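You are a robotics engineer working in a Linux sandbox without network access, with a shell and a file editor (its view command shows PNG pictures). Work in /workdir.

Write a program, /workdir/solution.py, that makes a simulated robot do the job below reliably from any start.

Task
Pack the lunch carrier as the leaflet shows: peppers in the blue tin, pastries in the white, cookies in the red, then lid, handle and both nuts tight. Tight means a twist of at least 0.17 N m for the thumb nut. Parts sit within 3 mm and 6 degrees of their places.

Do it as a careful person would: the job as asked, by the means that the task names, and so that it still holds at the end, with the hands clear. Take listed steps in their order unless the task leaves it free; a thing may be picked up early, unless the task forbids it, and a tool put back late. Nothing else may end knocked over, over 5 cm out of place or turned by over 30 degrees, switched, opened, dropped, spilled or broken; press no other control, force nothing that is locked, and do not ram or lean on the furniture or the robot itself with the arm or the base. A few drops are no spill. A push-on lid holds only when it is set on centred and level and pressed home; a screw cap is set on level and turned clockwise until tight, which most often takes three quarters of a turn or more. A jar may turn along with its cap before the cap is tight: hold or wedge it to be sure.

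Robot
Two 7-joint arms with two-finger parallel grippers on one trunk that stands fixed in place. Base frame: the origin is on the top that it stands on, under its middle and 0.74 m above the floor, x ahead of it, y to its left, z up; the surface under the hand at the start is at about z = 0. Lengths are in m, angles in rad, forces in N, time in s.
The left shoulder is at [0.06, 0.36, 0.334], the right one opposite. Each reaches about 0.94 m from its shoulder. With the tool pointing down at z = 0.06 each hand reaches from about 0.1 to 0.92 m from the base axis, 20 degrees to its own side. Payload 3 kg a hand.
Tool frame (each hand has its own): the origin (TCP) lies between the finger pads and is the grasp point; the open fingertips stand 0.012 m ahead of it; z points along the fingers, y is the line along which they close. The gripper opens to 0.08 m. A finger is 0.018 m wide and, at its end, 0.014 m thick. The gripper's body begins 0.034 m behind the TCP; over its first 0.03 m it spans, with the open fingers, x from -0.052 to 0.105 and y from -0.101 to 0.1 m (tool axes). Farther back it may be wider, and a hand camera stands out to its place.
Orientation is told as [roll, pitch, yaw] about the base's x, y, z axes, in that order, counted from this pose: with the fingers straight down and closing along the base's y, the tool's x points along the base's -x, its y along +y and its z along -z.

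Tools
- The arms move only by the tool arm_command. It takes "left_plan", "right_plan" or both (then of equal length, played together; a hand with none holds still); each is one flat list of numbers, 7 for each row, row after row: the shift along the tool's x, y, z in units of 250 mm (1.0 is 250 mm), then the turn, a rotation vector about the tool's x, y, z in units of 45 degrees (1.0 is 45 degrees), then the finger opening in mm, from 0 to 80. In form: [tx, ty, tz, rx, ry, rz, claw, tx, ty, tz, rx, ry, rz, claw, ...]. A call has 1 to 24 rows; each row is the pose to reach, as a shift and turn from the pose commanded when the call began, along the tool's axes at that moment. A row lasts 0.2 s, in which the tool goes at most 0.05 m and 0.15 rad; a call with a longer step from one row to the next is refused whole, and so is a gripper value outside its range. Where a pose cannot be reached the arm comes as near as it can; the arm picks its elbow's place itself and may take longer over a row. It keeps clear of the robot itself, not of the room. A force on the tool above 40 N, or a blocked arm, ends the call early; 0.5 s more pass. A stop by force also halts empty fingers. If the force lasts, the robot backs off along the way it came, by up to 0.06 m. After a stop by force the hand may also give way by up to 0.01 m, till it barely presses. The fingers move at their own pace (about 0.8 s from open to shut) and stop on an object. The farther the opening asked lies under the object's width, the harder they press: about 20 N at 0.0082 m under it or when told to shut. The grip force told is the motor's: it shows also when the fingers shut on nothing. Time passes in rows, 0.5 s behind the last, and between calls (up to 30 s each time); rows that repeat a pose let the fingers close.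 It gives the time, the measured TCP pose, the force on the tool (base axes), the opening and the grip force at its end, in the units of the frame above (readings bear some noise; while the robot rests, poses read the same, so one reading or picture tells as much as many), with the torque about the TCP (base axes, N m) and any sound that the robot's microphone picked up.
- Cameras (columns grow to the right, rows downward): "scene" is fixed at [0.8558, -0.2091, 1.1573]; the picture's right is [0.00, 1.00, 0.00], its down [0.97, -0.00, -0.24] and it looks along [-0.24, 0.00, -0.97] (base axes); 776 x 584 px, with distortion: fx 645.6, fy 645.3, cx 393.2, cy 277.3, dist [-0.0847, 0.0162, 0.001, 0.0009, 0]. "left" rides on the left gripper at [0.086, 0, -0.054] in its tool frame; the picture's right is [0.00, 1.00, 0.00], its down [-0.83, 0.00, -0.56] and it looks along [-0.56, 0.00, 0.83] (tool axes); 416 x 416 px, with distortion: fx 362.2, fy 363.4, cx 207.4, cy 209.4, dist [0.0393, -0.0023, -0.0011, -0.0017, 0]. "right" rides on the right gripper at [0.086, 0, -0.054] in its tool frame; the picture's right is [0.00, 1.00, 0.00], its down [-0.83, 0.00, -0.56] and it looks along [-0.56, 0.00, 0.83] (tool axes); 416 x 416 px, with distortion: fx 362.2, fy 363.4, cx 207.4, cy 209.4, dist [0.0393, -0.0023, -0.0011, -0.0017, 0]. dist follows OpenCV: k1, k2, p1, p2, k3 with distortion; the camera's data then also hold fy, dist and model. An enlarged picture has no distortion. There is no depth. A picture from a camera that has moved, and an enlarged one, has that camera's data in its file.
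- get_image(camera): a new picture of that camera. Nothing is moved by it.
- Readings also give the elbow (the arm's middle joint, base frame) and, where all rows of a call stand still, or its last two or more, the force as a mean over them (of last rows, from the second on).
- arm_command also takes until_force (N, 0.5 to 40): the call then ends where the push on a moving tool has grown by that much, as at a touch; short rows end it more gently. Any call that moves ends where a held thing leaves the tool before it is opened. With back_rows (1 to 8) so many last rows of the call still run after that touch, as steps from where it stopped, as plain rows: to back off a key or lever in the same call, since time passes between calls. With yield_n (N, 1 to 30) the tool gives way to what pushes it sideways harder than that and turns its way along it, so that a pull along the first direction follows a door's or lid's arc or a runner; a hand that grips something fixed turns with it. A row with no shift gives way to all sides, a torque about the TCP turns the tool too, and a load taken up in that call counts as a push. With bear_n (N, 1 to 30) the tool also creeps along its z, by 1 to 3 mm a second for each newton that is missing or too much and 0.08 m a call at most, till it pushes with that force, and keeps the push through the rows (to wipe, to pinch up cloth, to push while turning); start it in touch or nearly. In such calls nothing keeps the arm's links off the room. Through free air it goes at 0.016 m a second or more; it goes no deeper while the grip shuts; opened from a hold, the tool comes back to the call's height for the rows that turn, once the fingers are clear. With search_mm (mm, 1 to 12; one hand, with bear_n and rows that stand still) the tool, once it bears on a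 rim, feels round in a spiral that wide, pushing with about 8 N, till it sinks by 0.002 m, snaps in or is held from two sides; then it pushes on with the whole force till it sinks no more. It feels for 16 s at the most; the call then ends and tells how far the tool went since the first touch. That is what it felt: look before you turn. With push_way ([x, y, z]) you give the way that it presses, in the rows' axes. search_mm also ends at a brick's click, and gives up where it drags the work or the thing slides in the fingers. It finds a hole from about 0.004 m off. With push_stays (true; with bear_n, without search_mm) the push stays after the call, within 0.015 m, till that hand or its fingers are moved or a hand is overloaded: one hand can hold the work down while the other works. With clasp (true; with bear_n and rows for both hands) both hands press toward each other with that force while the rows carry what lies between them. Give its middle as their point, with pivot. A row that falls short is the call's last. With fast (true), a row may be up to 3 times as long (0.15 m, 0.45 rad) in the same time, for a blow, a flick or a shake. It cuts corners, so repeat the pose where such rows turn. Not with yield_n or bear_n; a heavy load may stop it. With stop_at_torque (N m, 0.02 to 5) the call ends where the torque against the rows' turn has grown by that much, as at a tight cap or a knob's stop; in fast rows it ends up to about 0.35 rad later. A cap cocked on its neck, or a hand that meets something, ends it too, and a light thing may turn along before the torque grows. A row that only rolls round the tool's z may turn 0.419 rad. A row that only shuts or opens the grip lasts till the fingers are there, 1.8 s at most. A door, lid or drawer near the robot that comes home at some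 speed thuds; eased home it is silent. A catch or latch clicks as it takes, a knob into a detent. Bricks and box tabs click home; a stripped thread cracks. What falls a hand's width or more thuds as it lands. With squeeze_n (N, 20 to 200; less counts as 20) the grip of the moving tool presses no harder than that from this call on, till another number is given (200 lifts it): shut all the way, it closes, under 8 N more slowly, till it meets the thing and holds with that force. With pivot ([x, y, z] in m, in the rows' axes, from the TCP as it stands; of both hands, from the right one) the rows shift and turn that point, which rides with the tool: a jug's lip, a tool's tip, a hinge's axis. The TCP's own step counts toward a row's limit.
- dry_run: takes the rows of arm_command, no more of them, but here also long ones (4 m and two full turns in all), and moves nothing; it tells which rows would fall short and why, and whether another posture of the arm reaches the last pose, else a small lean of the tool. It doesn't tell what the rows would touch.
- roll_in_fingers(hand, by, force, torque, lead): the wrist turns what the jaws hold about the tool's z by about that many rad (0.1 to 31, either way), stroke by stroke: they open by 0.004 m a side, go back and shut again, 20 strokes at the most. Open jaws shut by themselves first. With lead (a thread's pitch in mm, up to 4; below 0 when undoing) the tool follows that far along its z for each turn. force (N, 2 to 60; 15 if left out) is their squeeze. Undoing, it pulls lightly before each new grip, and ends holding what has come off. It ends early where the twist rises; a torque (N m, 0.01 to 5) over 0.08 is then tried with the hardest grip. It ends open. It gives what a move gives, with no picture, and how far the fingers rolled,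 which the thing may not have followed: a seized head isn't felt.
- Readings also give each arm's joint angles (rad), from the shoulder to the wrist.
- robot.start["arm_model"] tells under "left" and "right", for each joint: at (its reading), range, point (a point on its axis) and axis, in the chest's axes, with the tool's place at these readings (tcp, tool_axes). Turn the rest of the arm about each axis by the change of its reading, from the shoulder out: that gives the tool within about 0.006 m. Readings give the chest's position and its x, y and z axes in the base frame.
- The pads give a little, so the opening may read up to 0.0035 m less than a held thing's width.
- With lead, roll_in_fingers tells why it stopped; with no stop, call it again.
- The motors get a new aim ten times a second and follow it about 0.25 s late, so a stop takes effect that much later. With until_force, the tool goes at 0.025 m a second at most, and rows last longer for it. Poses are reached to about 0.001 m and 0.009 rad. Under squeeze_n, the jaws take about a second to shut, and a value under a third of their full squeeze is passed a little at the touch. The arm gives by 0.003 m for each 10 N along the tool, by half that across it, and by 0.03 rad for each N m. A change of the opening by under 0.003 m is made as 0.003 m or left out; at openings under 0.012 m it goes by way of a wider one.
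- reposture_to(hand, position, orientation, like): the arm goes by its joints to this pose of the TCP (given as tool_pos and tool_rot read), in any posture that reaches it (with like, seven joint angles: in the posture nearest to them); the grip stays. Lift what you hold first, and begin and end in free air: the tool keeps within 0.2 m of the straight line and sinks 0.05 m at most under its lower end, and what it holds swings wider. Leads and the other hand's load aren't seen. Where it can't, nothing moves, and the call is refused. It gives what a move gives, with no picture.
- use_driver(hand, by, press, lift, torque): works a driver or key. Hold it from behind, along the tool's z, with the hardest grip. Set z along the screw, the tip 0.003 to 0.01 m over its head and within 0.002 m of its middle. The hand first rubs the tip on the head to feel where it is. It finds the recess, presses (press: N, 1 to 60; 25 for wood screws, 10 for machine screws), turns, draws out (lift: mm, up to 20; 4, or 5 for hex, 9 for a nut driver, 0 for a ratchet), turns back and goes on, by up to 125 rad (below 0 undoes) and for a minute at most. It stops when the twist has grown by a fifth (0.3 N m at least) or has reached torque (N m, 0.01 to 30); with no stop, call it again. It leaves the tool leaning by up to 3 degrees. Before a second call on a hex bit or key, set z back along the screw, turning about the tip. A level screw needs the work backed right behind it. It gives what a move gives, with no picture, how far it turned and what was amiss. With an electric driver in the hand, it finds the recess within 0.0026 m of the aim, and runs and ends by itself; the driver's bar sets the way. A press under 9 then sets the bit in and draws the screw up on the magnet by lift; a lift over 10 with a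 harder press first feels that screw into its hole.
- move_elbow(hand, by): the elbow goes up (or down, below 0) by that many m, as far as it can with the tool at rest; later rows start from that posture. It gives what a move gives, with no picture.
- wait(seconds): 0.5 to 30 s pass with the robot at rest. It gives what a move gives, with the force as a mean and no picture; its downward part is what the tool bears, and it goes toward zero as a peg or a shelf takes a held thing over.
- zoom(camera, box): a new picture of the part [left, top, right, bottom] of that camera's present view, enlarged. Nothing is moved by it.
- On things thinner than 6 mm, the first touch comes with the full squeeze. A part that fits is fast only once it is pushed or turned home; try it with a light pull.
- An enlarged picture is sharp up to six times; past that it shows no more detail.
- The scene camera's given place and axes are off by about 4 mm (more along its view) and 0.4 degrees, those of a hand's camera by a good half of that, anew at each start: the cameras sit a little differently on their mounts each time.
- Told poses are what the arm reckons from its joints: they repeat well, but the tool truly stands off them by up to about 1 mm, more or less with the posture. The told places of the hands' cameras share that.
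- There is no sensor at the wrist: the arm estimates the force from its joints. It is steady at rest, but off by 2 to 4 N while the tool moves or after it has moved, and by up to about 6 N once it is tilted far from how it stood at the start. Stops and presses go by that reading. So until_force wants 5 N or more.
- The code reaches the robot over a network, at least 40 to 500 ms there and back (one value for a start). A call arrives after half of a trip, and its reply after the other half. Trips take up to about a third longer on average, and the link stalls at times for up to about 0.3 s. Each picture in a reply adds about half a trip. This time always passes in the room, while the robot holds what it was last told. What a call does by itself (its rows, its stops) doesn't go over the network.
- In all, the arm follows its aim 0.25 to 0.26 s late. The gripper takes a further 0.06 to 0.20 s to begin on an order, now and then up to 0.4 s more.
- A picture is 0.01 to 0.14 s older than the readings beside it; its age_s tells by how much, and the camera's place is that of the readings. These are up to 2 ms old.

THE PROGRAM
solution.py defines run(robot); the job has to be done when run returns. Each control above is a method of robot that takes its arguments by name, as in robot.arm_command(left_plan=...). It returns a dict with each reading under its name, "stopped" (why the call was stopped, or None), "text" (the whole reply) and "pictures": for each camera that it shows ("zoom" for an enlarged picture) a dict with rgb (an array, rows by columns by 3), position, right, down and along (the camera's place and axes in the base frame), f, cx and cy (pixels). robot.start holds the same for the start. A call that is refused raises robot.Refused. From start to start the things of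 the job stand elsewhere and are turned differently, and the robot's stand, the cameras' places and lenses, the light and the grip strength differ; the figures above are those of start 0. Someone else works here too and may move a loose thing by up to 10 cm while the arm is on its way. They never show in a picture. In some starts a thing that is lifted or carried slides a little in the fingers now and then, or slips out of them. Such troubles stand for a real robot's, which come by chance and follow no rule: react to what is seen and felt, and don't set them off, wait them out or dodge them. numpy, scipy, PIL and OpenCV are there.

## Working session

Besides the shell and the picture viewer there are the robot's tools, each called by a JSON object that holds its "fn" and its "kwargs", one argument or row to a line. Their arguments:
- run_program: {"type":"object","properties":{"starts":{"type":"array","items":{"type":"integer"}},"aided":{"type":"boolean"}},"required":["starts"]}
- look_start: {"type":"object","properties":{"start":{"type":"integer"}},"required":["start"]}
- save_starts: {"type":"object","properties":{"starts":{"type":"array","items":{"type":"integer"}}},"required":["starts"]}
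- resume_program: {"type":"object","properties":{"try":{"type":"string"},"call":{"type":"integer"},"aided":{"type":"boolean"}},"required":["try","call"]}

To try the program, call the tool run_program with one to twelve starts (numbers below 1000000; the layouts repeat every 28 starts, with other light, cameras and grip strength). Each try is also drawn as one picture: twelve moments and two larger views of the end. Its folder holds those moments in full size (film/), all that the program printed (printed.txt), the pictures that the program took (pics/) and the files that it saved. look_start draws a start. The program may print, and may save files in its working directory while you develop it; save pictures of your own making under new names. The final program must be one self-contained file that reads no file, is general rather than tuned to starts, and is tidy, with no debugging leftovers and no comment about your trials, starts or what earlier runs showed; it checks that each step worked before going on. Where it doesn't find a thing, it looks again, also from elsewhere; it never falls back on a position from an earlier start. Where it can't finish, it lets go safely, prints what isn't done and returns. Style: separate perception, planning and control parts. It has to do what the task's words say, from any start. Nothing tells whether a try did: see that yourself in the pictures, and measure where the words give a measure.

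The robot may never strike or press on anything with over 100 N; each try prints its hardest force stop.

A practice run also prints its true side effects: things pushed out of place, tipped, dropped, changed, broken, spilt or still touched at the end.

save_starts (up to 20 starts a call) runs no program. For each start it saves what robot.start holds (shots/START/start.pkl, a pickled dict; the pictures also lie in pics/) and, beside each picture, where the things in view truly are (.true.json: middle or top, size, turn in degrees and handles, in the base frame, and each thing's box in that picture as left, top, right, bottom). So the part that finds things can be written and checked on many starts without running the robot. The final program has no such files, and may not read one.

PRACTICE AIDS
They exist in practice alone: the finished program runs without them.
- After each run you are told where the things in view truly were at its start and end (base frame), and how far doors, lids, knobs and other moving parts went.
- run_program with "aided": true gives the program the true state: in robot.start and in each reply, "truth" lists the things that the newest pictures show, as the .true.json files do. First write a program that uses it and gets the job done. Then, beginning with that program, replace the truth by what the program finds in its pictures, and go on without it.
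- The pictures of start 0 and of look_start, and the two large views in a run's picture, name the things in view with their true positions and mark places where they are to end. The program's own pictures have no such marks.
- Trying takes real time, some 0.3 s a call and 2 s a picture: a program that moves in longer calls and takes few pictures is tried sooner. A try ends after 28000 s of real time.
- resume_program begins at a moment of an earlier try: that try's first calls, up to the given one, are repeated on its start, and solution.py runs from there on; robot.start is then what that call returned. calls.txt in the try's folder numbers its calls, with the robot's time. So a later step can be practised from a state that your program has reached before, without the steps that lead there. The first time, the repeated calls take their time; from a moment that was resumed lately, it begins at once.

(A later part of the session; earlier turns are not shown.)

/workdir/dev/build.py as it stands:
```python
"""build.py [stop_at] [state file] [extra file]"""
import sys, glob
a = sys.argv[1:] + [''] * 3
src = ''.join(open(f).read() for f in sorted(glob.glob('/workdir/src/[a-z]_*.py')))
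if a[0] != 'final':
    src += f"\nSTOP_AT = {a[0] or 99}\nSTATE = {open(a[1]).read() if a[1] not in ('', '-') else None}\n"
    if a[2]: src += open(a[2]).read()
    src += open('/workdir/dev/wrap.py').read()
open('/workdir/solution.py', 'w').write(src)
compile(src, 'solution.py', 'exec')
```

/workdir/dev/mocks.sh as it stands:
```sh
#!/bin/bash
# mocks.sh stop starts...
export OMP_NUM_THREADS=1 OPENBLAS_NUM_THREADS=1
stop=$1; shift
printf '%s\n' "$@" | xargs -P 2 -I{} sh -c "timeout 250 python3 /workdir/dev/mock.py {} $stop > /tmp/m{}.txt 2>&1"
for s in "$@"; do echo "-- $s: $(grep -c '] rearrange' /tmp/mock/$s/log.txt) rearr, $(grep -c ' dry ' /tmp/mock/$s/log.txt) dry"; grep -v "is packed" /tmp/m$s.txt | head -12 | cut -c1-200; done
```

```bash
cd /workdir && cat src/f_job.py
```

```text
# ======================================================================================================
# The job
# ======================================================================================================

ATTEMPTS = 4
ALLOWED_SHIFT, ALLOWED_TURN = 3 * MM, 6 * DEG
MOST_STROKES = 10


class Packer(Crew):
    """The steps of the leaflet."""

    def fetch(self, place):
        """Take up a part for a place, standing it up first if it has fallen over. Returns the arm that holds it."""
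        inspected = set()
        for _ in range(8):
            spare = [body for body in self.table.loose if body.kind == place.kind]
            if not spare:
                raise Mishap(f'no {place.kind} is to be seen')
            lodged = [body for body in spare if self.table.lodges(body)]
            body = min(lodged or spare, key=lambda body: body.pose.tilt + np.linalg.norm(body.centre - self.table.frame.centre))
            if body.pose.tilt > 3 * DEG and body not in inspected and not lodged:
                self.inspect(body)
                inspected.add(body)
            grips = righting_grips(body) if body.fallen else usual_grips(body.kind)
            drop = FOOD_DROP if body.kind in FOODS and not body.fallen else 0.0
            way = self.choose(body, grips, place.poses(self.table), drop)
            if not way:
                self.rearrange(body)
            elif self.pick(body, way):
                return way.arm
        raise Mishap(f'no {place.kind} could be taken up')

    def rearrange(self, body):
        """Stand a part upright on a free spot; if the hand can't, at least move it there as it lies."""
        spots = free_spots(self.table, body, body.shape.radius + 5 * MM)[:6]
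        upright = [Pose(spot, turn(Z, yaw)) for spot in spots for yaw in HEADINGS[::2]]
        way = self.choose(body, righting_grips(body) if body.fallen else cramped_grips(body), upright)
        if not way and body.fallen:
            lying = [at_rest(body.at(Pose(pose.p, pose.R @ body.pose.R)), self.table.mats).pose for pose in upright]
            way = self.choose(body, cramped_grips(body), handiest(self.arms, body, lying, self.table.bodies(but=body)))
        if not way:
            raise Mishap(f'there is no room for the hand at the {body.kind}')
        if self.pick(body, way):
            self.set_down(way.arm, way.target)

    def target(self, arm, place):
        return place.nearest(self.table, arm.transfer.target)

    def over(self, arm, place, height):
        """The tool pose that holds the load over its place, with its base at a height."""
        target = self.target(arm, place)
        return arm.bringing(target.raised(height - target.p[2]))

    def fill(self, place):
        """Put a piece of food into the topmost tin."""
        arm, tin = self.fetch(place), self.table.top
        self.travel({arm: self.over(arm, place, HOVER), arm.other: self.posts(arm.other)[0]})
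        side_view = self.watch(arm.other, (tin.centre + arm.tool.p) / 2, 0.12, 1)
        self.gauge(arm, [arm.look(), *side_view], tin)
        goal = release_pose(arm, self.target(arm, place), self.table.carrier)
        if arm.feel(goal.raised(HOVER - goal.p[2]), goal):
            raise Mishap(f'the {place.kind} met something on its way into the {tin.kind}')
        arm.let_go(arm.transfer.grip.slack)
        arm.clear_off()
        self.confirm(place, self.look_in(arm, place.poses(self.table)[0].p, tin))

    def line_up(self, arm, place):
        """Hold the load over its place, and measure how it stands to the part that it must meet."""
        self.travel({arm: self.over(arm, place, HOVER), arm.other: self.posts(arm.other)[0]})
        if place.kind == 'nut':
            views = [arm.look(), *self.watch(arm.other, arm.carried.pose.p - Z * 20 * MM, 50 * MM, 2)]
        else:
            views = self.watch(arm.other, self.table.frame.pose.p + Z * 0.155, 0.105, 2)
        self.gauge(arm, views, place.base(self.table))

    def stack(self, place):
        """Slip a tin, the handle or a nut over the rods, or set the lid on its tin."""
        arm = self.fetch(place)
        seat = place.height(self.table)
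        inside = max(place.entry(self.table) - 10 * MM, seat + 2 * MM)
        for _ in range(ATTEMPTS):
            self.line_up(arm, place)
            blocked = arm.feel(self.over(arm, place, HOVER - 4 * MM), self.over(arm, place, inside),
                               force=PUSH if place.kind == 'nut' else TOUCH)
            if not blocked and self.check_load(arm) < 4 * DEG:
                break
            arm.clear_off()
        else:
            raise Mishap(f'the {place.kind} does not go on')
        arm.feel(arm.aim.raised(seat - 4 * MM - arm.carried.pose.p[2]), force=PUSH)
        if arm.carried.pose.p[2] > seat + 4 * MM:
            raise Mishap(f'the {place.kind} sticks on its way down')
        arm.let_go(arm.transfer.grip.wide)
        arm.clear_off()
        self.confirm(place, self.watch(arm.other, place.poses(self.table)[0].p + Z * 0.01, 0.11, 2))

    def reach_nut(self, nut):
        """Bring open fingers down round a nut on its rod. Returns the arm, and its pose in the middle of a stroke."""
        seats = [Pose((*nut.pose.p[:2], SEATS['nut'] * MM), turn(Z, self.table.frame.pose.yaw + yaw)) for yaw in (0, np.pi)]
        way = self.choose(nut, usual_grips('nut'), seats)
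        if not way:
            raise Mishap('there is no room for the hand at a nut')
        arm = way.arm
        arm.claw = way.grip.wide
        self.travel({arm: way.release.raised(40 * MM), arm.other: self.posts(arm.other)[0]})
        views = [arm.look(), *self.watch(arm.other, nut.centre, 50 * MM, 1)]
        fit_well([nut], views, [belief((2.5, 2.5, 3), 0.01)], 4 * MM, self.table.carrier)
        if nut.quality < PRESENT:
            raise Mishap('a nut is not where it was seen')
        middle = way.release.shifted((nut.pose.p - views[0].slip - way.target.p) * (1, 1, 0))
        if arm.feel(middle.raised(25 * MM), middle):
            raise Mishap('the fingers met something on their way down to a nut')
        return arm, middle

    def tighten(self, arm, middle):
        """Turn a nut that is near the handle until the fingers slip on it and it bears the twist that is asked for."""
        for _ in range(MOST_STROKES):
            if arm.stroke(middle) and arm.twist(middle) > TIGHT:
                return
        raise Mishap('a nut does not get tight')

    def screw(self, number, tight):
        """Run a nut down its thread until it nearly touches the handle, and tighten it if asked to."""
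        nut = [body for body in self.table.carrier if body.kind == 'nut'][number]
        arm, middle = self.reach_nut(nut)
        while nut.pose.p[2] > (SEATS['nut'] + 0.8) * MM:
            arm.stroke(middle)
            nut.pose = nut.pose.raised(-STROKE / (2 * np.pi) * PITCH * MM)
        if tight:
            self.tighten(arm, middle)
        arm.let_go(OFF_NUT)
        arm.clear_off()

    def confirm(self, place, views):
        """Check in some pictures that a part sits in its place, and note it as packed."""
        base = place.base(self.table)
        part, seen = Body(place.kind, place.poses(self.table)[0]), base.at(base.pose)
        scenery = [body for body in self.table.carrier if body is not base]
        fit_well([part, seen], views, [LOOSE, STANDING], 3.5 * MM, scenery)
        if seen.quality < PRESENT:
            raise Mishap('the carrier is not where it was seen')
        self.table.follow(base, seen.pose)
        shift, angle = place.error(self.table, part)
        if part.quality * paint_match(part, views, scenery) < PRESENT or shift > ALLOWED_SHIFT or angle > ALLOWED_TURN:
            raise Mishap(f'the {place.kind} does not sit in its place')
        self.table.carrier.append(part.at(part.pose.levelled(place.height(self.table))))

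    def take_stock(self):
        """Free the hands after a mishap, and find everything anew."""
        self.free_hands()
        self.survey()

    def pack(self, place, again):
        """Fill a place. On a further attempt, first see whether its part has come to rest in it, or near it."""
        self.table.loose = [body for body in self.table.loose if not self.table.lodges(body)]
        if again and sum(body.kind == place.kind for body in self.table.loose + self.table.carrier) < PARTS[place.kind]:
            spot = place.poses(self.table)[0]
            views = self.look_round(spot.p + Z * 0.02, 0.3)
            try:
                return self.confirm(place, views)
            except Mishap:
                self.table.loose += filter(None, [find_lodged(views, place.kind, spot, self.table.carrier)])
        (self.fill if place.kind in FOODS else self.stack)(place)

    def steps(self):
        """The whole job as named steps. Each is told whether it is being tried again.

        The handle rocks on the lid's knob, so both nuts are run down before either is tightened.
        """
        steps = [(f'packing a {place.kind}', partial(self.pack, place)) for place in leaflet_order()]
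        return steps + [('running the second nut down', lambda again: self.screw(1, tight=False)),
                        ('tightening the first nut', lambda again: self.screw(0, tight=True)),
                        ('tightening the second nut', lambda again: self.screw(1, tight=True))]

    def persist(self, name, step):
        """Do a step, trying again after mishaps. Returns whether it worked."""
        for attempt in range(ATTEMPTS):
            try:
                if attempt or not self.table.carrier:
                    self.take_stock()
                step(attempt > 0)
                return True
            except (Mishap, self.robot.Refused) as trouble:
                print(f'While {name}: {trouble}.')
        return False

    def retire(self):
        """Let go of everything and take both hands away from the table."""
        try:
            self.free_hands()
            self.travel({arm: arm.parking for arm in self.arms})
        except (Mishap, self.robot.Refused) as trouble:
            print(f'While taking the hands away: {trouble}.')


def run(robot):
    packer = Packer(robot)
    steps = packer.steps()
    while steps and packer.persist(*steps[0]):
        steps.pop(0)
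    packer.retire()
    print('Not done: ' + ', '.join(name for name, _ in steps) + '.' if steps else 'The carrier is packed.')
```

```bash
cd /workdir && cat src/e_control.py
```

```text
# ======================================================================================================
# Control: routes to arm commands
# ======================================================================================================

ROWS_PER_CALL = 24
TOUCH, PUSH = 6.0, 12.0  # newtons
TIGHT = 0.17  # newton metres
TWIST_STEP = 5 * DEG
NUT_FLATS = 22.7 * MM  # the width of a nut across its flats
OFF_NUT = (HOLDS['nut'].width + 6) * MM  # the opening at which the fingers pass round a nut
HOVER = (ROD_TOP + 14) * MM  # the height of a part's base over the carrier, before it goes down


class Mishap(Exception):
    """A step did not go as planned."""


class Arm:
    """One arm: its latest readings, its camera and what it carries."""

    def __init__(self, robot, side):
        self.robot, self.side = robot, side
        self.sign = 1 if side == 'left' else -1
        self.shoulder = np.array(robot.start['chest position']) + robot.start['arm_model'][side]['point'][0]
        self.lens = robot.start['pictures'][side]
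        self.parking = Pose(self.shoulder + (0.42, self.sign * 0.14, 0.02), DOWN)
        self.mount = None  # the correction of the camera's told place, once it is calibrated
        self.other = None
        self.load = None  # the carried body, with its pose in the tool frame
        self.transfer = None  # how it was taken
        self.read(robot.start)
        self.aim, self.claw = self.tool, self.opening  # what the arm and the fingers were last told

    def read(self, reply):
        angles = Rotation.from_euler('xyz', reply[f'{self.side}_tool_rot'])
        self.tool = Pose(reply[f'{self.side}_tool_pos'], angles.as_matrix() @ DOWN)
        self.opening = reply[f'{self.side}_gripper_width']
        self.squeeze = reply[f'{self.side}_gripper_force']
        self.torque = np.array(reply[f'{self.side}_ft_torque'])
        self.joints = np.array(reply[f'{self.side}_joint angles'])

    @property
    def carried(self):
        return self.load and self.load.at(self.tool @ self.load.pose)

    @property
    def pinching(self):
        """Whether the fingers have stopped on something."""
        return self.squeeze > 1.5 and self.opening > self.claw + 0.5 * MM

    @property
    def firmness(self):
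        """How firmly the load's pose in the fingers is known."""
        return belief((2.5, 0.6, 2.5), (1.5, 2 if self.load.kind in FOODS else 4, 2), self.tool.R)

    def pause(self, seconds):
        self.read(self.robot.wait(seconds=seconds))

    def hold(self, body):
        self.load = body.at(self.tool.inverse() @ body.pose)

    def bringing(self, target):
        """The tool pose that brings the load to a pose. A round load keeps the spin at which it was taken."""
        return target @ self.load.pose.inverse()

    def posture(self, tool):
        return Posture(self.shoulder, self.sign, tool)

    def hull(self, tool):
        """Points all over the hand and its load, and under the arm's links."""
        points = [tool(hand_skin(max(self.opening, self.claw))), self.posture(tool).skin]
        return np.vstack(points + ([tool(self.load.skin)] if self.load else []))

    def swing(self, goal):
        """By how much the heading must change on the way to the goal, keeping within the wrist's range."""
        sideways = wrap(bearing(goal.p - self.shoulder) - bearing(self.aim.p - self.shoulder))
        rough = self.sign * (self.posture(goal).joints[6] - self.joints[6]) + sideways
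        return rough + wrap(heading_of(goal) - heading_of(self.aim) - rough)

    def is_at(self, goal, distance=6 * MM, angle=2 * DEG):
        return all(np.less(self.tool.gap(goal), (distance, angle)))

    def plan(self, route):
        """A route's poses as rows, counted from the last aim. A number in a route sets the fingers."""
        rows, back, pose, claw, spin = [], self.aim.inverse(), self.aim, self.claw, np.zeros(3)
        for item in route:
            pose, claw = (item, claw) if isinstance(item, Pose) else (pose, item)
            step = back @ pose
            short = turn_vector(step.R)
            spin = min(short, short - 2 * np.pi * unit(short), key=lambda option: np.linalg.norm(option - spin))
            rows.append([*step.p / 0.25, *spin / (45 * DEG), float(np.clip(claw / MM, 0, 80))])
        return rows

    def reaches(self, goal):
        """Whether the arm can get over a pose and then down to it."""
        lead = Pose((*goal.p[:2], max(goal.p[2] + 0.05, 0.21)), goal.R)
        route = sweep(self.tool, lead, self.swing(lead), 10)[1:] + [goal]
        reply = self.robot.dry_run(**{f'{self.side}_plan': np.ravel(self.plan(route)).tolist()})
        return 'fall short' not in reply['text']

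    def raise_elbow(self):
        """The elbow drifts to the side as the hand moves. Bring it back up, where the plans expect it."""
        for _ in range(3):
            if abs(np.sin(self.joints[1]) * np.sin(self.joints[2])) > 0.28:
                self.read(self.robot.move_elbow(hand=self.side, by=0.3))

    def run(self, route, **options):
        """Play a route. Returns why it was stopped, if it was."""
        return play({self: route}, **options)

    def go(self, *goals, pace=1.0, **options):
        """Go straight through some poses. Returns why the move was stopped, if it was."""
        for _ in range(3):
            stopped = self.run(straight(self.aim, *goals, pace=pace), **options)
            if not slipped(stopped):
                return stopped
            goals = goals[-1:]
        raise Mishap('the grip does not hold')

    def rise(self, height, pace=1.0):
        if self.go(self.aim.raised(height), pace=pace):
            raise Mishap('the hand is held down')

    def clear_off(self):
        """Go straight up until the load is higher than the rods, or the empty hand higher than the whole carrier."""
        missing = (HOVER if self.load else HOVER + 25 * MM) - self.hull(self.tool)[:, 2].min()
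        if missing > 2 * MM:
            self.rise(missing)

    def feel(self, *goals, force=TOUCH):
        """Go straight through some poses, slowly. Returns whether a touch of that force ended the move."""
        return bool(self.go(*goals, pace=0.5, until_force=force))

    def grip(self, kind):
        """Close on a part. Food is held by the opening alone, which is asked for again where the fingers overshoot."""
        claw = HOLDS[kind].claw * MM
        for _ in range(3):
            self.run([claw], squeeze_n=20 if kind in FOODS else 200)
            if self.opening > claw - 1.5 * MM:
                break

    def let_go(self, opening):
        self.run([opening])
        self.load = self.transfer = None

    def roll(self, start, angle):
        """Rows that only turn the tool about its own axis; clockwise, seen from above, for a positive angle."""
        count = int(abs(angle) / ROW_ROLL) + 1
        return [start.spun(angle * (k + 1) / count) for k in range(count)]

    def regrip(self, middle):
        """Let go of a nut, turn back to where a stroke begins, and take hold of it again."""
        rows = self.roll(self.aim, turn_vector(self.aim.R.T @ middle.spun(-STROKE / 2).R)[2])
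        self.run([OFF_NUT, *rows, rows[-1], 0.0], squeeze_n=200)
        if not self.pinching:
            raise Mishap('the nut is not between the fingers')

    def stroke(self, middle):
        """Take a new hold of a nut and turn it clockwise. Returns whether it was felt to slip between the pads."""
        self.regrip(middle)
        before = self.opening
        if self.run(self.roll(self.aim, STROKE)):
            raise Mishap('the turn of a nut was stopped')
        return abs(self.opening - before) > 0.3 * MM

    def twist(self, middle):
        """Turn a nut in small steps until it begins to force the fingers off its flats.

        Returns the torque that it bears then, read against open fingers.
        """
        self.regrip(middle)
        narrowest = self.opening
        for _ in range(int(STROKE / TWIST_STEP)):
            self.run([self.aim.spun(TWIST_STEP)])
            narrowest = min(narrowest, self.opening)
            if narrowest + 0.2 * MM < self.opening and narrowest < NUT_FLATS + 0.5 * MM:
                break
        held = self.torque[2]
        self.let_go(OFF_NUT)
        return held - self.torque[2]

    def blinds(self):
        return [(solid, pose, 2 * MM) for solid, pose in hand_pieces(self.tool, self.opening)]

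    def look(self, centre=None, radius=None):
        """A picture from the hand's camera; enlarged round a ball, if one is given."""
        if centre is None:
            picture = self.robot.get_image(camera=self.side)['pictures'][self.side]
        else:
            seen = (self.tool @ CAMERA @ (self.mount or Pose())).inverse()(centre)
            depth, edge = max(seen[2], 0.03), min(self.lens['rgb'].shape[:2])
            half = np.clip(self.lens['f'] * radius / depth * np.linalg.norm(seen) / depth, edge / 12, edge / 2)
            middle = np.clip(seen[:2] / depth * self.lens['f'] + (self.lens['cx'], self.lens['cy']), half, edge - half)
            box = np.r_[middle - half, middle + half].round().astype(int).tolist()
            picture = self.robot.zoom(camera=self.side, box=box)['pictures']['zoom']
        return View(picture, self.mount, self.blinds()[:2 * len(FINGER)] + self.other.blinds())


def slipped(stopped):
    """Whether a call ended because the grip went slack. A light grip does that without losing its load, too."""
    return 'left the tool' in (stopped or '')


def play(routes, **options):
    """Play one call's worth of the routes of one or both arms together. Returns why it was stopped, if it was."""
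    plans = {arm: arm.plan(route[:ROWS_PER_CALL]) for arm, route in routes.items()}
    count = max(map(len, plans.values()))
    flat = {f'{arm.side}_plan': np.ravel(rows + rows[-1:] * (count - len(rows))).tolist() for arm, rows in plans.items()}
    reply = next(iter(plans)).robot.arm_command(**flat, **options)
    for arm, rows in plans.items():
        arm.read(reply)
        arm.other.read(reply)
        last = np.array(rows[-1])
        arm.aim, arm.claw = arm.aim @ Pose(last[:3] * 0.25, turn(last[3:6], 45 * DEG)), last[6] * MM
        on_course = not reply['stopped'] and arm.is_at(arm.aim, 2 * MM, DEG)
        arm.aim = arm.aim.toward(arm.tool, 0.35 if on_course else 1)  # the joints move in steps, so readings scatter
    return reply['stopped']


# ======================================================================================================
# Control: what the two arms do together, guided by their cameras
# ======================================================================================================

TOURS = (  # what the left and the right camera look at: x, y, the distance, and the slant in degrees
    [((0.48, 0.15, 0.56, 15), (0.46, -0.42, 0.60, 22)), ((0.52, 0.25, 0.45, 0), (0.48, -0.28, 0.52, 0)),
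     ((0.52, 0.03, 0.45, 0), (0.50, -0.52, 0.52, 0))],
    [((0.62, 0.00, 0.45, 15), (0.58, -0.60, 0.50, 15)), ((0.60, 0.40, 0.45, 15), (0.55, -0.20, 0.45, 15)),
     ((0.42, 0.35, 0.50, 0), (0.34, -0.30, 0.50, 0))],
)


class Crew:
    """Both arms, and what they know of the table."""

    def __init__(self, robot):
        self.robot = robot
        self.left, self.right = self.arms = Arm(robot, 'left'), Arm(robot, 'right')
        self.left.other, self.right.other = self.right, self.left
        self.table = Table()

    def travel(self, goals):
        """Take one or both hands through free air to their goals."""
        terrain = Terrain(self.table.bodies(), 15 * MM)
        for _ in range(6):
            routes = {arm: transit(arm.aim, goal, arm.swing(goal), terrain, arm.hull) for arm, goal in goals.items()
                      if not arm.is_at(goal, 3 * MM, DEG)}
            if not routes:
                break
            stopped = play(routes)
            if slipped(stopped):
                for arm in routes:
                    if arm.load:
                        self.check_load(arm)
            elif stopped:
                raise Mishap(f'a move was stopped: {stopped}')
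            for arm in routes:
                arm.raise_elbow()
        if not all(arm.is_at(goal, 15 * MM, 4 * DEG) for arm, goal in goals.items()):
            raise Mishap('a hand did not get to its goal')

    def unwind(self):
        """Turn back an upper arm that has wound itself half round, in the free air of its parking place."""
        for arm in self.arms:
            if abs(arm.joints[2]) > np.pi / 2:
                self.travel({arm: arm.parking})
                arm.read(self.robot.reposture_to(hand=arm.side, position=arm.parking.p.tolist(), orientation=[0, 0, 0],
                                                 like=arm.posture(arm.parking).joints.tolist()))
                arm.aim = arm.tool

    def posts(self, arm):
        """Two poses from which a hand can watch the other one work on the carrier, the nearer one first."""
        return viewpoints([arm], self.table.bodies(), self.table.frame.pose.p + Z * ROD_TOP * MM, 0.42, 60,
                          -arm.sign * np.array([90, 100, 110]), (-30, 30))[1]

    def make_way(self, arm, points):
        """Take the other hand out of the way of this one, which is going to work at some points."""
        def clear(pose):
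            return all(arm.sign * (point - pose.p)[1] > 0.08 and np.linalg.norm((point - pose.p)[:2]) > 0.24 for point in points)

        if not clear(arm.other.tool):
            self.travel({arm.other: next(filter(clear, self.posts(arm.other)), arm.other.parking)})

    def watch(self, arm, centre, radius, count):
        """Pictures from one or both of an arm's watch posts."""
        views = []
        for post in self.posts(arm)[:count]:
            if not arm.is_at(post, 20 * MM, 4 * DEG):
                self.travel({arm: post})
            views.append(arm.look(centre, radius))
        return views

    def survey(self):
        """Look the table over, from a second set of places too if need be, and find everything anew."""
        shots = []
        for tour in TOURS:
            for stop in tour:
                self.travel({arm: eye_pose(np.array([x, y, 0]), distance, 0, slant * DEG)
                             for arm, (x, y, distance, slant) in zip(self.arms, stop)})
                shots += [(arm, arm.look()) for arm in self.arms]
            views = [view for _, view in shots]
            if self.table.locate_carrier(views):
                for arm, view in shots:
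                    view.mount = arm.mount or self.calibrate(arm)
                if self.table.locate_parts(views):
                    return
        if not self.table.carrier:
            raise Mishap('the frame is not to be seen')

    def calibrate(self, arm):
        """Find how a camera sits on its mount, by looking at the frame from three sides."""
        frame, views = self.table.frame, []
        self.make_way(arm, [frame.centre + 0.2 * side * Y for side in SIDES])
        ahead = bearing(frame.centre - arm.shoulder) / DEG
        for pose in viewpoints([arm], self.table.bodies(), frame.centre, 0.27, 34, ahead + np.arange(-40, 41, 20), (80, 0, -80))[1]:
            self.travel({arm: pose})
            views.append(arm.look(frame.centre, 0.115))
        fit_well([frame], views, [RESTING], 6 * MM, calibrate=True)
        if frame.quality < PRESENT:
            raise Mishap('the frame is not where it was seen')
        arm.mount = views[0].mount
        return arm.mount

    def look_round(self, centre, distance):
        """Two pictures of a spot from above, taken from two sides."""
        arm, poses = viewpoints(self.arms, self.table.bodies(), centre, distance, 30, range(0, 360, 20), (-50, 50))
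        self.make_way(arm, [pose.p for pose in poses])
        views = []
        for pose in poses:
            self.travel({arm: pose})
            views.append(arm.look())
        return views

    def look_in(self, arm, place, tin):
        """Two pictures of a place in a tin: from where the hand is, and from about a quarter turn further round."""
        views = [arm.look(tin.centre, 0.085)]
        distance, headings = (HOVER + 0.1 - place[2]) / np.cos(22 * DEG), heading_of(arm.tool) / DEG + np.array([-75, 75])
        self.travel({arm: viewpoints([arm], self.table.bodies(), place, distance, 22, headings)[1][0]})
        return views + [arm.look(tin.centre, 0.085)]

    def inspect(self, body):
        """Look at a part on the table, or round where it lay, and note how it lies now."""
        others = [other for other in self.table.bodies(but=body) if other not in self.table.mats]
        found = find(self.look_round(body.centre, 0.24 + body.shape.radius), {body.kind: 1}, self.table.mats, others)
        if not found:
            raise Mishap(f'the {body.kind} is not where it was seen')
        body.pose = found[0].pose

    def choose(self, body, grips, targets, drop=0.0):
        """The best way to bring a body to one of the targets that an arm can really go, if there is any."""
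        favourite = self.right if body.kind in (*TIN_HEIGHT, 'lid') else self.left
        verdicts = {}
        self.unwind()

        def within_reach(way, pose):
            key = (way.arm, *pose.p.round(4), *pose.R.round(3).ravel())
            if key not in verdicts and len(verdicts) < 40:
                self.make_way(way.arm, [way.pick.p, way.target.p])
                verdicts[key] = way.arm.reaches(pose)
            return verdicts.get(key)

        ways = transfers((favourite, favourite.other), body, grips, targets, self.table.bodies(but=body), drop)
        return next((way for way in ways if within_reach(way, way.release) and within_reach(way, way.pick)), None)

    def pick(self, body, way):
        """Take a part up. Returns False, with its pose corrected, if it doesn't lie as was thought."""
        arm, grip = way.arm, way.grip
        lead = (70 if body.kind in TIN_HEIGHT else 45) * MM
        self.make_way(arm, [way.pick.p])
        arm.claw = grip.wide
        self.travel({arm: way.pick.raised(lead)})
        others = [other for other in self.table.bodies(but=body) if other not in self.table.fixtures]
        seen = refit(body.at(way.origin), [arm.look()], None if self.table.lodges(body) else self.table.mats, others)
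        pick = seen.pose @ grip.pose
        if seen.quality < PRESENT:
            self.inspect(body)
            return False
        body.pose = seen.pose
        blocked = Terrain(self.table.bodies(but=body), MM).gap(pick(hand_skin(grip.wide))) < 0
        if blocked or any(np.greater(pick.gap(way.pick), (7 * MM, 10 * DEG))):
            return False
        if arm.feel(pick.raised(lead - 15 * MM), pick):
            raise Mishap(f'the fingers met something on their way down to the {body.kind}')
        arm.grip(body.kind)
        self.table.loose.remove(body)
        arm.hold(seen.at(seen.pose.shifted(arm.tool.R[:, 1] * ((arm.tool.p - pick.p) @ arm.tool.R[:, 1]))))
        arm.transfer = Transfer(arm, grip, seen.pose, way.target)
        arm.rise(25 * MM, pace=0.4)
        self.check_load(arm)
        return True

    def holds(self, arm):
        """Whether the load is still in the fingers; how it sits there is noted. Food is held too lightly to be felt."""
        held, view = arm.carried, arm.look()
        fit_well([held], [view], [arm.firmness], 4 * MM)
        seen = held.quality * paint_match(held, [view]) > PRESENT
        if seen:
            arm.hold(held)
        if held.kind in FOODS:
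            return seen
        if not arm.pinching:
            arm.pause(1.0)
        return arm.pinching

    def check_load(self, arm):
        """See that the load is still in the fingers. Returns by what angle it has turned in them."""
        before = arm.load
        if not self.holds(arm):
            raise Mishap(f'the {before.kind} is not in the fingers')
        return before.pose.gap(arm.load.pose)[1]

    def set_down(self, arm, target):
        """Stand the load on the table."""
        self.make_way(arm, [target.p])
        self.travel({arm: arm.bringing(target).raised(25 * MM)})
        arm.feel(arm.bringing(target).raised(MM))
        self.table.loose.append(arm.load.at(target))
        arm.let_go(arm.transfer.grip.wide)
        arm.rise(40 * MM)

    def free_hands(self):
        """Put back what a hand holds, and take both hands up and away from what they were at."""
        for arm in self.arms:
            if arm.load and self.holds(arm):
                origin = arm.load.at(arm.transfer.origin)
                if self.table.lodges(origin):
                    spot = free_spots(self.table, origin, origin.shape.radius)[0]
                    origin = origin.at(Pose(spot, turn(Z, origin.pose.yaw)))
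                arm.clear_off()
                self.set_down(arm, origin.pose)
            elif arm.load or arm.pinching:
                arm.let_go(arm.opening + 4 * MM)
            arm.clear_off()

    def gauge(self, arm, views, base):
        """Measure the load and a part of the carrier in the same pictures, so that the cameras' errors cancel."""
        held, seen = arm.carried, base.at(base.pose)
        scenery = [body for body in self.table.carrier if body is not base]
        fit_well([held, seen], views, [arm.firmness, STANDING], 3.5 * MM, scenery)
        if seen.quality < PRESENT:
            raise Mishap('the carrier is not where it was seen')
        if held.quality < PRESENT:
            raise Mishap(f'the {held.kind} is not in the fingers')
        arm.hold(held)
        self.table.follow(base, seen.pose)
```

```bash
cd /workdir && cat src/d_plan.py
```

```text
# ======================================================================================================
# Planning: routes and viewpoints
# ======================================================================================================

ROW_SHIFT, ROW_TURN, ROW_ROLL = 0.045, 0.135, 0.4  # the most that a row may do
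HEADROOM = 15 * MM


def attitude(heading, lean=0.0):
    """Tool axes for a hand whose camera faces along the heading; a positive lean swings the camera up."""
    return turn(Z, heading) @ turn(Y, lean) @ DOWN


def heading_of(tool):
    return Pose(R=tool.R @ DOWN).yaw


def eye_pose(target, distance, heading, slant):
    """The tool pose from which the camera looks at the target, by `slant` off the vertical."""
    axes = attitude(heading, CAMERA_TILT - slant)
    return Pose(target - distance * axes @ CAMERA.R[:, 2] - axes @ CAMERA_AT, axes)


class Terrain:
    """The height of whatever stands on the table, with each thing widened by a margin."""
    LOW, HIGH = REACH_LOW - 0.15, REACH_HIGH + 0.15

    def __init__(self, bodies, margin):
        self.step = np.clip(margin / 3, 0.7 * MM, 4 * MM)
        self.heights = np.zeros(((self.HIGH - self.LOW) / self.step).astype(int), np.float32)
        for body in bodies:
            for solid in body.shape.solids:
                self.add(solid, body.pose, margin)

    def cells(self, points):
        return np.clip(((points[:, :2] - self.LOW) / self.step).round().astype(int), 0, np.array(self.heights.shape) - 1)

    def add(self, solid, pose, margin):
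        points = pose(solid.points)
        first, last = self.cells(np.array([points.min(0) - margin, points.max(0) + margin]))
        window = np.s_[first[0]:last[0] + 1, first[1]:last[1] + 1]
        places = np.stack(np.mgrid[window], -1) * self.step + self.LOW - pose.p[:2]
        normals = solid.planes[:, :3] @ pose.R.T
        slack = margin * np.hypot(normals[:, 0], normals[:, 1]) - solid.planes[:, 3] - places @ normals[:, :2].T
        upper = normals[:, 2] > -1e-4
        top = (slack[..., upper] / np.maximum(normals[upper, 2], 1e-4)).min(-1)
        covered = top >= (slack[..., ~upper] / normals[~upper, 2]).max(-1)
        if solid.floor is not None:
            top[np.linalg.norm(places, axis=-1) < TIN_INSIDE * MM - margin] = solid.floor * MM
        self.heights[window] = np.maximum(self.heights[window], np.where(covered, top + pose.p[2], 0))

    def gap(self, points):
        """How far the points may sink before one of them touches; below zero, how far they must rise."""
        return float((points[:, 2] - self.heights[tuple(self.cells(points).T)]).min())

    def cost(self, points):
        """A charge for points that come near, where their place is known only roughly."""
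        gap = self.gap(points)
        return np.inf if gap < 0 else max(0.0, 10 - gap / (3 * MM))


def duration(start, goal):
    """About how many seconds an arm takes from one posture to another."""
    return 0.2 * max(np.linalg.norm(goal.tool.p - start.tool.p) / ROW_SHIFT, abs(goal.joints[6] - start.joints[6]) / ROW_TURN)


def straight(start, *goals, pace=1.0):
    """Rows along straight lines through the goals."""
    route = []
    for goal in goals:
        distance, angle = start.gap(goal)
        count = int(max(distance / ROW_SHIFT, angle / ROW_TURN) / pace) + 1
        route += [start.toward(goal, (k + 1) / count) for k in range(count)]
        start = goal
    return route


def sweep(start, goal, swing, count):
    """Poses from the start to the goal, with the heading swung by the given angle on the way."""
    unswung = goal.turned(turn(Z, -swing))
    return [start.toward(unswung, share).turned(turn(Z, swing * share)) for share in np.linspace(0, 1, count + 1)]


def transit(start, goal, swing, terrain, hull):
    """Rows from the start to the goal that take the points `hull(pose)` over the terrain, and no higher."""
    distance, angle = start.gap(goal.turned(turn(Z, -swing)))
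    poses = sweep(start, goal, swing, int(max(distance / 0.02, (angle + abs(swing)) / 0.12)) + 1)
    needed = np.array([pose.p[2] + max(0, HEADROOM - terrain.gap(hull(pose))) for pose in poses])
    needed = np.maximum(needed, np.maximum(np.r_[needed[1:], 0], np.r_[0, needed[:-1]]) - 5 * MM)
    apart = np.abs(np.arange(len(poses))[:, None] - np.arange(len(poses)))
    needed = (needed - apart * 0.025).max(1)
    heights = np.minimum(np.maximum.accumulate(needed), np.maximum.accumulate(needed[::-1])[::-1])
    raised = [Pose((*pose.p[:2], height), pose.R) for pose, height in zip(poses, heights)]
    route, fine = [start], straight(start, *raised, goal, pace=0.2)
    for pose, following in zip(fine, fine[1:]):
        distance, angle = route[-1].gap(following)
        if distance > ROW_SHIFT or angle > ROW_TURN:
            route.append(pose)
    return route[1:] + [goal]


def viewpoints(arms, bodies, target, distance, slant, headings, offsets=(0,)):
    """Poses that look at a target from some offsets of one of the headings (in degrees), and the arm to take them.

    The easiest series is chosen, and begins at its nearer end.
    """
    terrain, options = Terrain(bodies, 15 * MM), []
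    for arm, heading in itertools.product(arms, headings):
        postures = [arm.posture(eye_pose(target, distance, (heading + offset) * DEG, slant * DEG)) for offset in offsets]
        cost = sum(posture.strain + terrain.cost(arm.hull(posture.tool)) for posture in postures)
        for series in (postures, postures[::-1]):
            way = sum(map(duration, [arm.posture(arm.tool)] + series, series))
            options.append((cost + way, arm, [posture.tool for posture in series]))
    return min(options, key=lambda option: option[0])[1:]


# ======================================================================================================
# Planning: the places on the carrier, and grips
# ======================================================================================================

SEATS = {'blue tin': 4.3, 'white tin': 54.2, 'red tin': 92.2, 'lid': 122.0, 'handle': 148.0, 'nut': 151.8}
THREAD_START, PITCH = 158.0, 1.0
QUADRANTS = [(22.7, 22.7), (-22.7, -22.7), (-22.7, 22.7), (22.7, -22.7)]
FILLINGS = {  # each tin's food, and the places in it
    'blue tin': ('pepper', QUADRANTS),
    'white tin': ('pastry', [(27.7, 0), (-27.7, 0)]),
    'red tin': ('cookie', QUADRANTS),
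}
FOODS = [food for food, _ in FILLINGS.values()]
HEADINGS = np.arange(0, 360, 15) * DEG
FOOD_YAWS = np.array([0, -10, 10, -20, 20, -30, 30]) * DEG
STROKE = 110 * DEG  # how far the fingers can turn a nut beside the handle


@dataclass
class Place:
    """Where a part belongs, in millimetres over the frame or over the topmost tin, and its possible yaws there."""
    kind: str
    spot: tuple
    yaws: tuple
    on_tin: bool = False

    def base(self, table):
        return table.top if self.on_tin else table.frame

    def poses(self, table):
        return [self.base(table).pose @ Pose(np.array(self.spot) * MM, turn(Z, yaw)) for yaw in self.yaws]

    def height(self, table):
        return self.poses(table)[0].p[2]

    def entry(self, table):
        """The height of the part's base at which it meets the rods, or the lid its tin."""
        if self.kind == 'lid':
            return self.height(table) + TIN_FOOT * MM
        return (ROD_TOP - TIN_HEIGHT.get(self.kind, LUG_BOTTOM) + LUG_BOTTOM) * MM

    def nearest(self, table, pose):
        return min(self.poses(table), key=lambda target: target.gap(pose)[1])

    def error(self, table, body):
        """How far a body is from this place, and by what angle."""
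        target = self.nearest(table, body.pose)
        angle = body.pose.tilt if body.shape.round else target.gap(body.pose)[1]
        return np.linalg.norm(target(body.shape.centre) - body.centre), angle


def leaflet_order():
    """All places, in the order in which the leaflet fills them.

    A food's x points to the middle of its tin. A nut's place is where it stops on its rod before it is turned.
    """
    both_ways, places = (0, np.pi), []
    for tin, (food, spots) in FILLINGS.items():
        places.append(Place(tin, (0, 0, SEATS[tin]), both_ways))
        places += [Place(food, (x, y, TIN_FLOOR), bearing((-x, -y)) + FOOD_YAWS, on_tin=True) for x, y in spots]
    places.append(Place('lid', (0, 0, SEATS['lid'] - SEATS['red tin']), HEADINGS, on_tin=True))
    places.append(Place('handle', (0, 0, SEATS['handle']), both_ways))
    return places + [Place('nut', (side * ROD_X, 0, THREAD_START), both_ways) for side in SIDES]


@dataclass
class Hold:
    """How a part is held, in millimetres and degrees."""
    width: float
    claw: float  # the opening to ask for; food is soft or brittle, and is barely squeezed
    height: float  # of the TCP over the part's base
    inset: float = 0.0  # of the TCP toward the tin's middle, so that the fingertips clear its wall
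    lean: float = 0.0  # of the hand toward the tin's middle, so that it clears the rods


HOLDS = {
    'pepper': Hold(39, 35, 33, 6.2, 13), 'pastry': Hold(50, 47, 21, 7, 6), 'cookie': Hold(40, 37, 16.5, 6, 6),
    'nut': Hold(24.6, 0, 15.5), 'lid': Hold(25.4, 0, 28.5), 'handle': Hold(15.5, 0, 36.2),
    **{name: Hold(8, 0, height - 5) for name, height in TIN_HEIGHT.items()},
}
FOOD_DROP = 24 * MM  # the most that food may fall into its place, where the fingers can't follow it down


@dataclass
class Grip:
    """The tool's pose in a part's frame, the part's width there, and how much less this grip is liked."""
    pose: Pose
    width: float
    cost: float = 0.0
    play: float = 13 * MM

    @property
    def wide(self):
        """The opening on the way to the part."""
        return min(self.width + self.play, 80 * MM)

    @property
    def slack(self):
        """The opening that just lets go of the part."""
        return self.width + 2.7 * MM


def usual_grips(kind):
    """The grips by which a part is put into the carrier; for round parts, those at one heading."""
    hold = HOLDS[kind]
    point, width = Z * hold.height * MM, hold.width * MM
    if kind in TIN_HEIGHT:
        wall = (TIN_INSIDE + TIN_OUTSIDE) / 2 * MM * Y
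        return [Grip(Pose(point + side * wall + Z * abs(lean) / 16 * MM, attitude(heading, lean * DEG)), width, abs(lean) / 3)
                for lean in (0, -16, 16, -30, 30) for side in SIDES for heading in (0, np.pi)]
    if kind == 'handle':
        return [Grip(Pose(point, turn(X, roll * DEG) @ attitude(heading)), width, abs(roll) / 8)
                for roll in (0, -12, 12, -24, 24) for heading in (0, np.pi)]
    if kind in FOODS:
        point, lean = point + X * hold.inset * MM, hold.lean * DEG
        return [Grip(Pose(point, attitude(heading, sign * lean)), width, flipped + cramped, play * MM)
                for heading, sign, flipped in ((0, 1, 0), (np.pi, -1, 2)) for play, cramped in ((13, 0), (4, 9))]
    return [Grip(Pose(point, DOWN), width)]


def righting_grips(body, offsets=((0, 0), (3, 3), (6, 7))):
    """Grips that close along the level axis about which a fallen part must turn to stand.

    The offsets move the grip toward the part's top and away from the table.
    """
    height, width = (24, 72) if body.kind == 'handle' else (HOLDS[body.kind].height * 0.73, HOLDS[body.kind].width)
    up = body.pose.R.T @ Z
    away = turn(Z, np.sign(up[1]) * np.pi / 2 if body.kind == 'handle' else bearing(up))
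    leans = np.arange(0, body.pose.tilt + 2 * DEG, 4 * DEG)
    return [Grip(Pose(away @ (raised, 0, height + along) * MM, away @ turn(Y, lean) @ turn(Z, flip) @ DOWN),
                 width * MM, raised / 4)
            for lean, flip, (along, raised) in itertools.product(leans, (0, np.pi), offsets)]


def cramped_grips(body):
    """Slanted, shallow and narrow variants of the plain grips, good enough to move a part out of a tight corner."""
    if body.fallen:
        plain = sorted(righting_grips(body, [(2, 3.5)]), key=lambda grip: (body.pose.R @ grip.pose.R)[2, 2])[:2]
    elif body.kind in TIN_HEIGHT:
        plain = [Grip(Pose(R=turn(Z, angle * DEG)) @ grip.pose, grip.width, abs(angle) / 30)
                 for grip in usual_grips(body.kind)[:4] for angle in (0, -45, 45)]
    else:
        hold = HOLDS[body.kind]
        plain = [Grip(Pose(Z * hold.height * MM, attitude(heading)), hold.width * MM)
                 for heading in (0, np.pi)[:1 if body.shape.round else 2]]
    variants = itertools.product(plain, (0, -16, 16, -32, 32), (0, -4, 4), (0, 3, 5.8), (13, 5))
    return [Grip(grip.pose @ Pose(np.array([aside, 0, -back]) * MM, turn(Y, lean * DEG)), grip.width,
                 grip.cost + abs(lean) / 16 + abs(aside) / 4 + back + (13 - play) / 4, play * MM)
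            for grip, lean, aside, back, play in variants]


class Room:
    """Judges how much room the hand has among some bodies when it comes straight down."""
    MARGINS, COSTS, CLEARANCE = (7 * MM, 4 * MM, 2 * MM), (0.0, 1.5, 5.0), 1.2 * MM

    def __init__(self, bodies):
        self.terrains = [Terrain(bodies, margin) for margin in self.MARGINS]
        self.rough = Terrain(bodies, 12 * MM)

    def cost(self, points):
        """Nothing for ample room, more for less, and infinity where the points don't fit."""
        fits = (cost for cost, terrain in zip(self.COSTS, self.terrains) if terrain.gap(points) > self.CLEARANCE)
        return next(fits, np.inf)

    def effort(self, arm, posture, swings=()):
        """The charge for the arm's links and joints as it comes down to a posture, and swings the hand there."""
        passed = [posture.tool.raised(0.09), *(posture.tool.spun(swing) for swing in swings)]
        return self.rough.cost(posture.skin) + max(posture.strain, *(arm.posture(tool).strain for tool in passed))

    def rise(self, points):
        """How far the points must rise to fit."""
        return max(0.0, self.CLEARANCE - self.terrains[-1].gap(points))


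@dataclass
class Transfer:
    """One way to move a part: with which arm and grip, from where, and to where."""
    arm: object
    grip: Grip
    origin: Pose
    target: Pose

    @property
    def pick(self):
        return self.origin @ self.grip.pose

    @property
    def release(self):
        return self.target @ self.grip.pose


def transfers(arms, body, grips, targets, others, drop=0.0):
    """The ways to bring a body to a target, or to at most `drop` over it, that leave room for the hand. Best first."""
    room, own = Room(others), Room([body])
    origins = [body.pose.spun(angle) for angle in HEADINGS] if body.shape.round and not body.fallen else [body.pose]
    swings = (-STROKE / 2, STROKE / 2) if body.kind == 'nut' and all(target.p[2] > 0.1 for target in targets) else ()

    def picks(arm, grip):
        now = arm.posture(arm.tool)
        for origin in origins:
            tool = origin @ grip.pose
            hand = tool(hand_skin(grip.wide))
            cost = 8 * arms.index(arm) + grip.cost + room.cost(hand) + own.cost(hand)
            if cost < np.inf:
                posture = arm.posture(tool)
                yield cost + room.effort(arm, posture) + duration(now, posture), origin, posture

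    def releases(arm, grip):
        for number, target in enumerate(targets):
            tool = target @ grip.pose
            hand = tool(hand_skin(grip.slack))
            rise = room.rise(hand)
            if rise <= drop:
                posture = arm.posture(tool.raised(rise))
                cost = room.cost(hand + Z * (rise + 1e-4)) + rise / (4 * MM) + (0.4 * number if drop else 0)
                yield cost + room.effort(arm, posture, swings), target, posture

    def possible(options):
        return [option for option in options if option[0] < np.inf]

    starts = [(arm, grip, possible(picks(arm, grip))) for arm in arms for grip in grips]
    starts = sorted((start for start in starts if start[2]), key=lambda start: min(option[0] for option in start[2]))
    whole = ((arm, grip, firsts, possible(releases(arm, grip))) for arm, grip, firsts in starts)
    ways = [(first + second + duration(start, end), Transfer(arm, grip, origin, target))
            for arm, grip, firsts, seconds in itertools.islice((entry for entry in whole if entry[3]), 24)
            for (first, origin, start), (second, target, end) in itertools.product(firsts, seconds)]
    return [way for _, way in sorted(ways, key=lambda entry: entry[0])]


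def handiest(arms, body, poses, others):
    """Of some poses in which a fallen part might be laid down, those from which it can best be stood up."""
    room = Room(others)
    grips = [grip for grip in righting_grips(body, [(0, 0)]) if grip.pose(hand_skin(grip.wide))[:, 2].min() > 4 * MM]

    def cost(arm, pose, grip):
        tool = pose @ grip.pose
        hand = room.cost(tool(hand_skin(grip.wide)))
        return hand + room.effort(arm, arm.posture(tool)) if hand < np.inf else hand

    costs = np.array([min(cost(arm, pose, grip) for arm in arms for grip in grips) for pose in poses])
    return [pose for pose, cost in zip(poses, costs) if cost < costs.min() + 3]


def release_pose(arm, target, carrier):
    """The tool pose at which to let go of food: as deep as the opened fingers fit, if need be a little off the wall."""
    terrain, options = Terrain(carrier, 1.5 * MM), []
    for inward in (0, 0.6 * MM, 1.2 * MM):
        tool = arm.bringing(target @ Pose(X * inward))
        rise = max(0, -terrain.gap(tool(hand_skin(arm.transfer.grip.slack)))) + Room.CLEARANCE
        options.append((rise + 4 * inward, tool.raised(rise)))
    return min(options, key=lambda option: option[0])[1]


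def free_spots(table, body, radius):
    """Points on the mats where the body would have nothing within the radius.

    Those come first that are roomy, far from tall things, and near the body.
    """
    spots = np.vstack([mat.pose(corners(*(np.linspace(-reach, reach, 7) for reach in
                                          (mat.shape.solids[0].points.max(0)[:2] - radius) / MM), (MAT_TOP,)))
                       for mat in table.mats])
    skins = np.vstack([other.skin[::5] for other in table.bodies(but=body) if other not in table.mats])
    room, off_tall, off_body = (np.linalg.norm(spots[:, None, :2] - points[:, :2], axis=2).min(1)
                                for points in (skins, skins[skins[:, 2] > 0.1], body.centre[None]))
    merit = np.minimum(room, radius + 60 * MM) + 0.3 * np.minimum(off_tall, 0.18) - 0.12 * np.abs(off_body - 0.1)
    return [spots[k] for k in np.argsort(-merit) if room[k] > radius + 15 * MM]
```

```bash
cd /workdir && python3 dev/build.py 99 && (nohup dev/mocks.sh 99 6 11 13 14 16 2 3 4 5 7 9 12 15 20 25 26 > /tmp/mocks_all.txt 2>&1 &) ; sleep 1; echo started
```

```text
started
```

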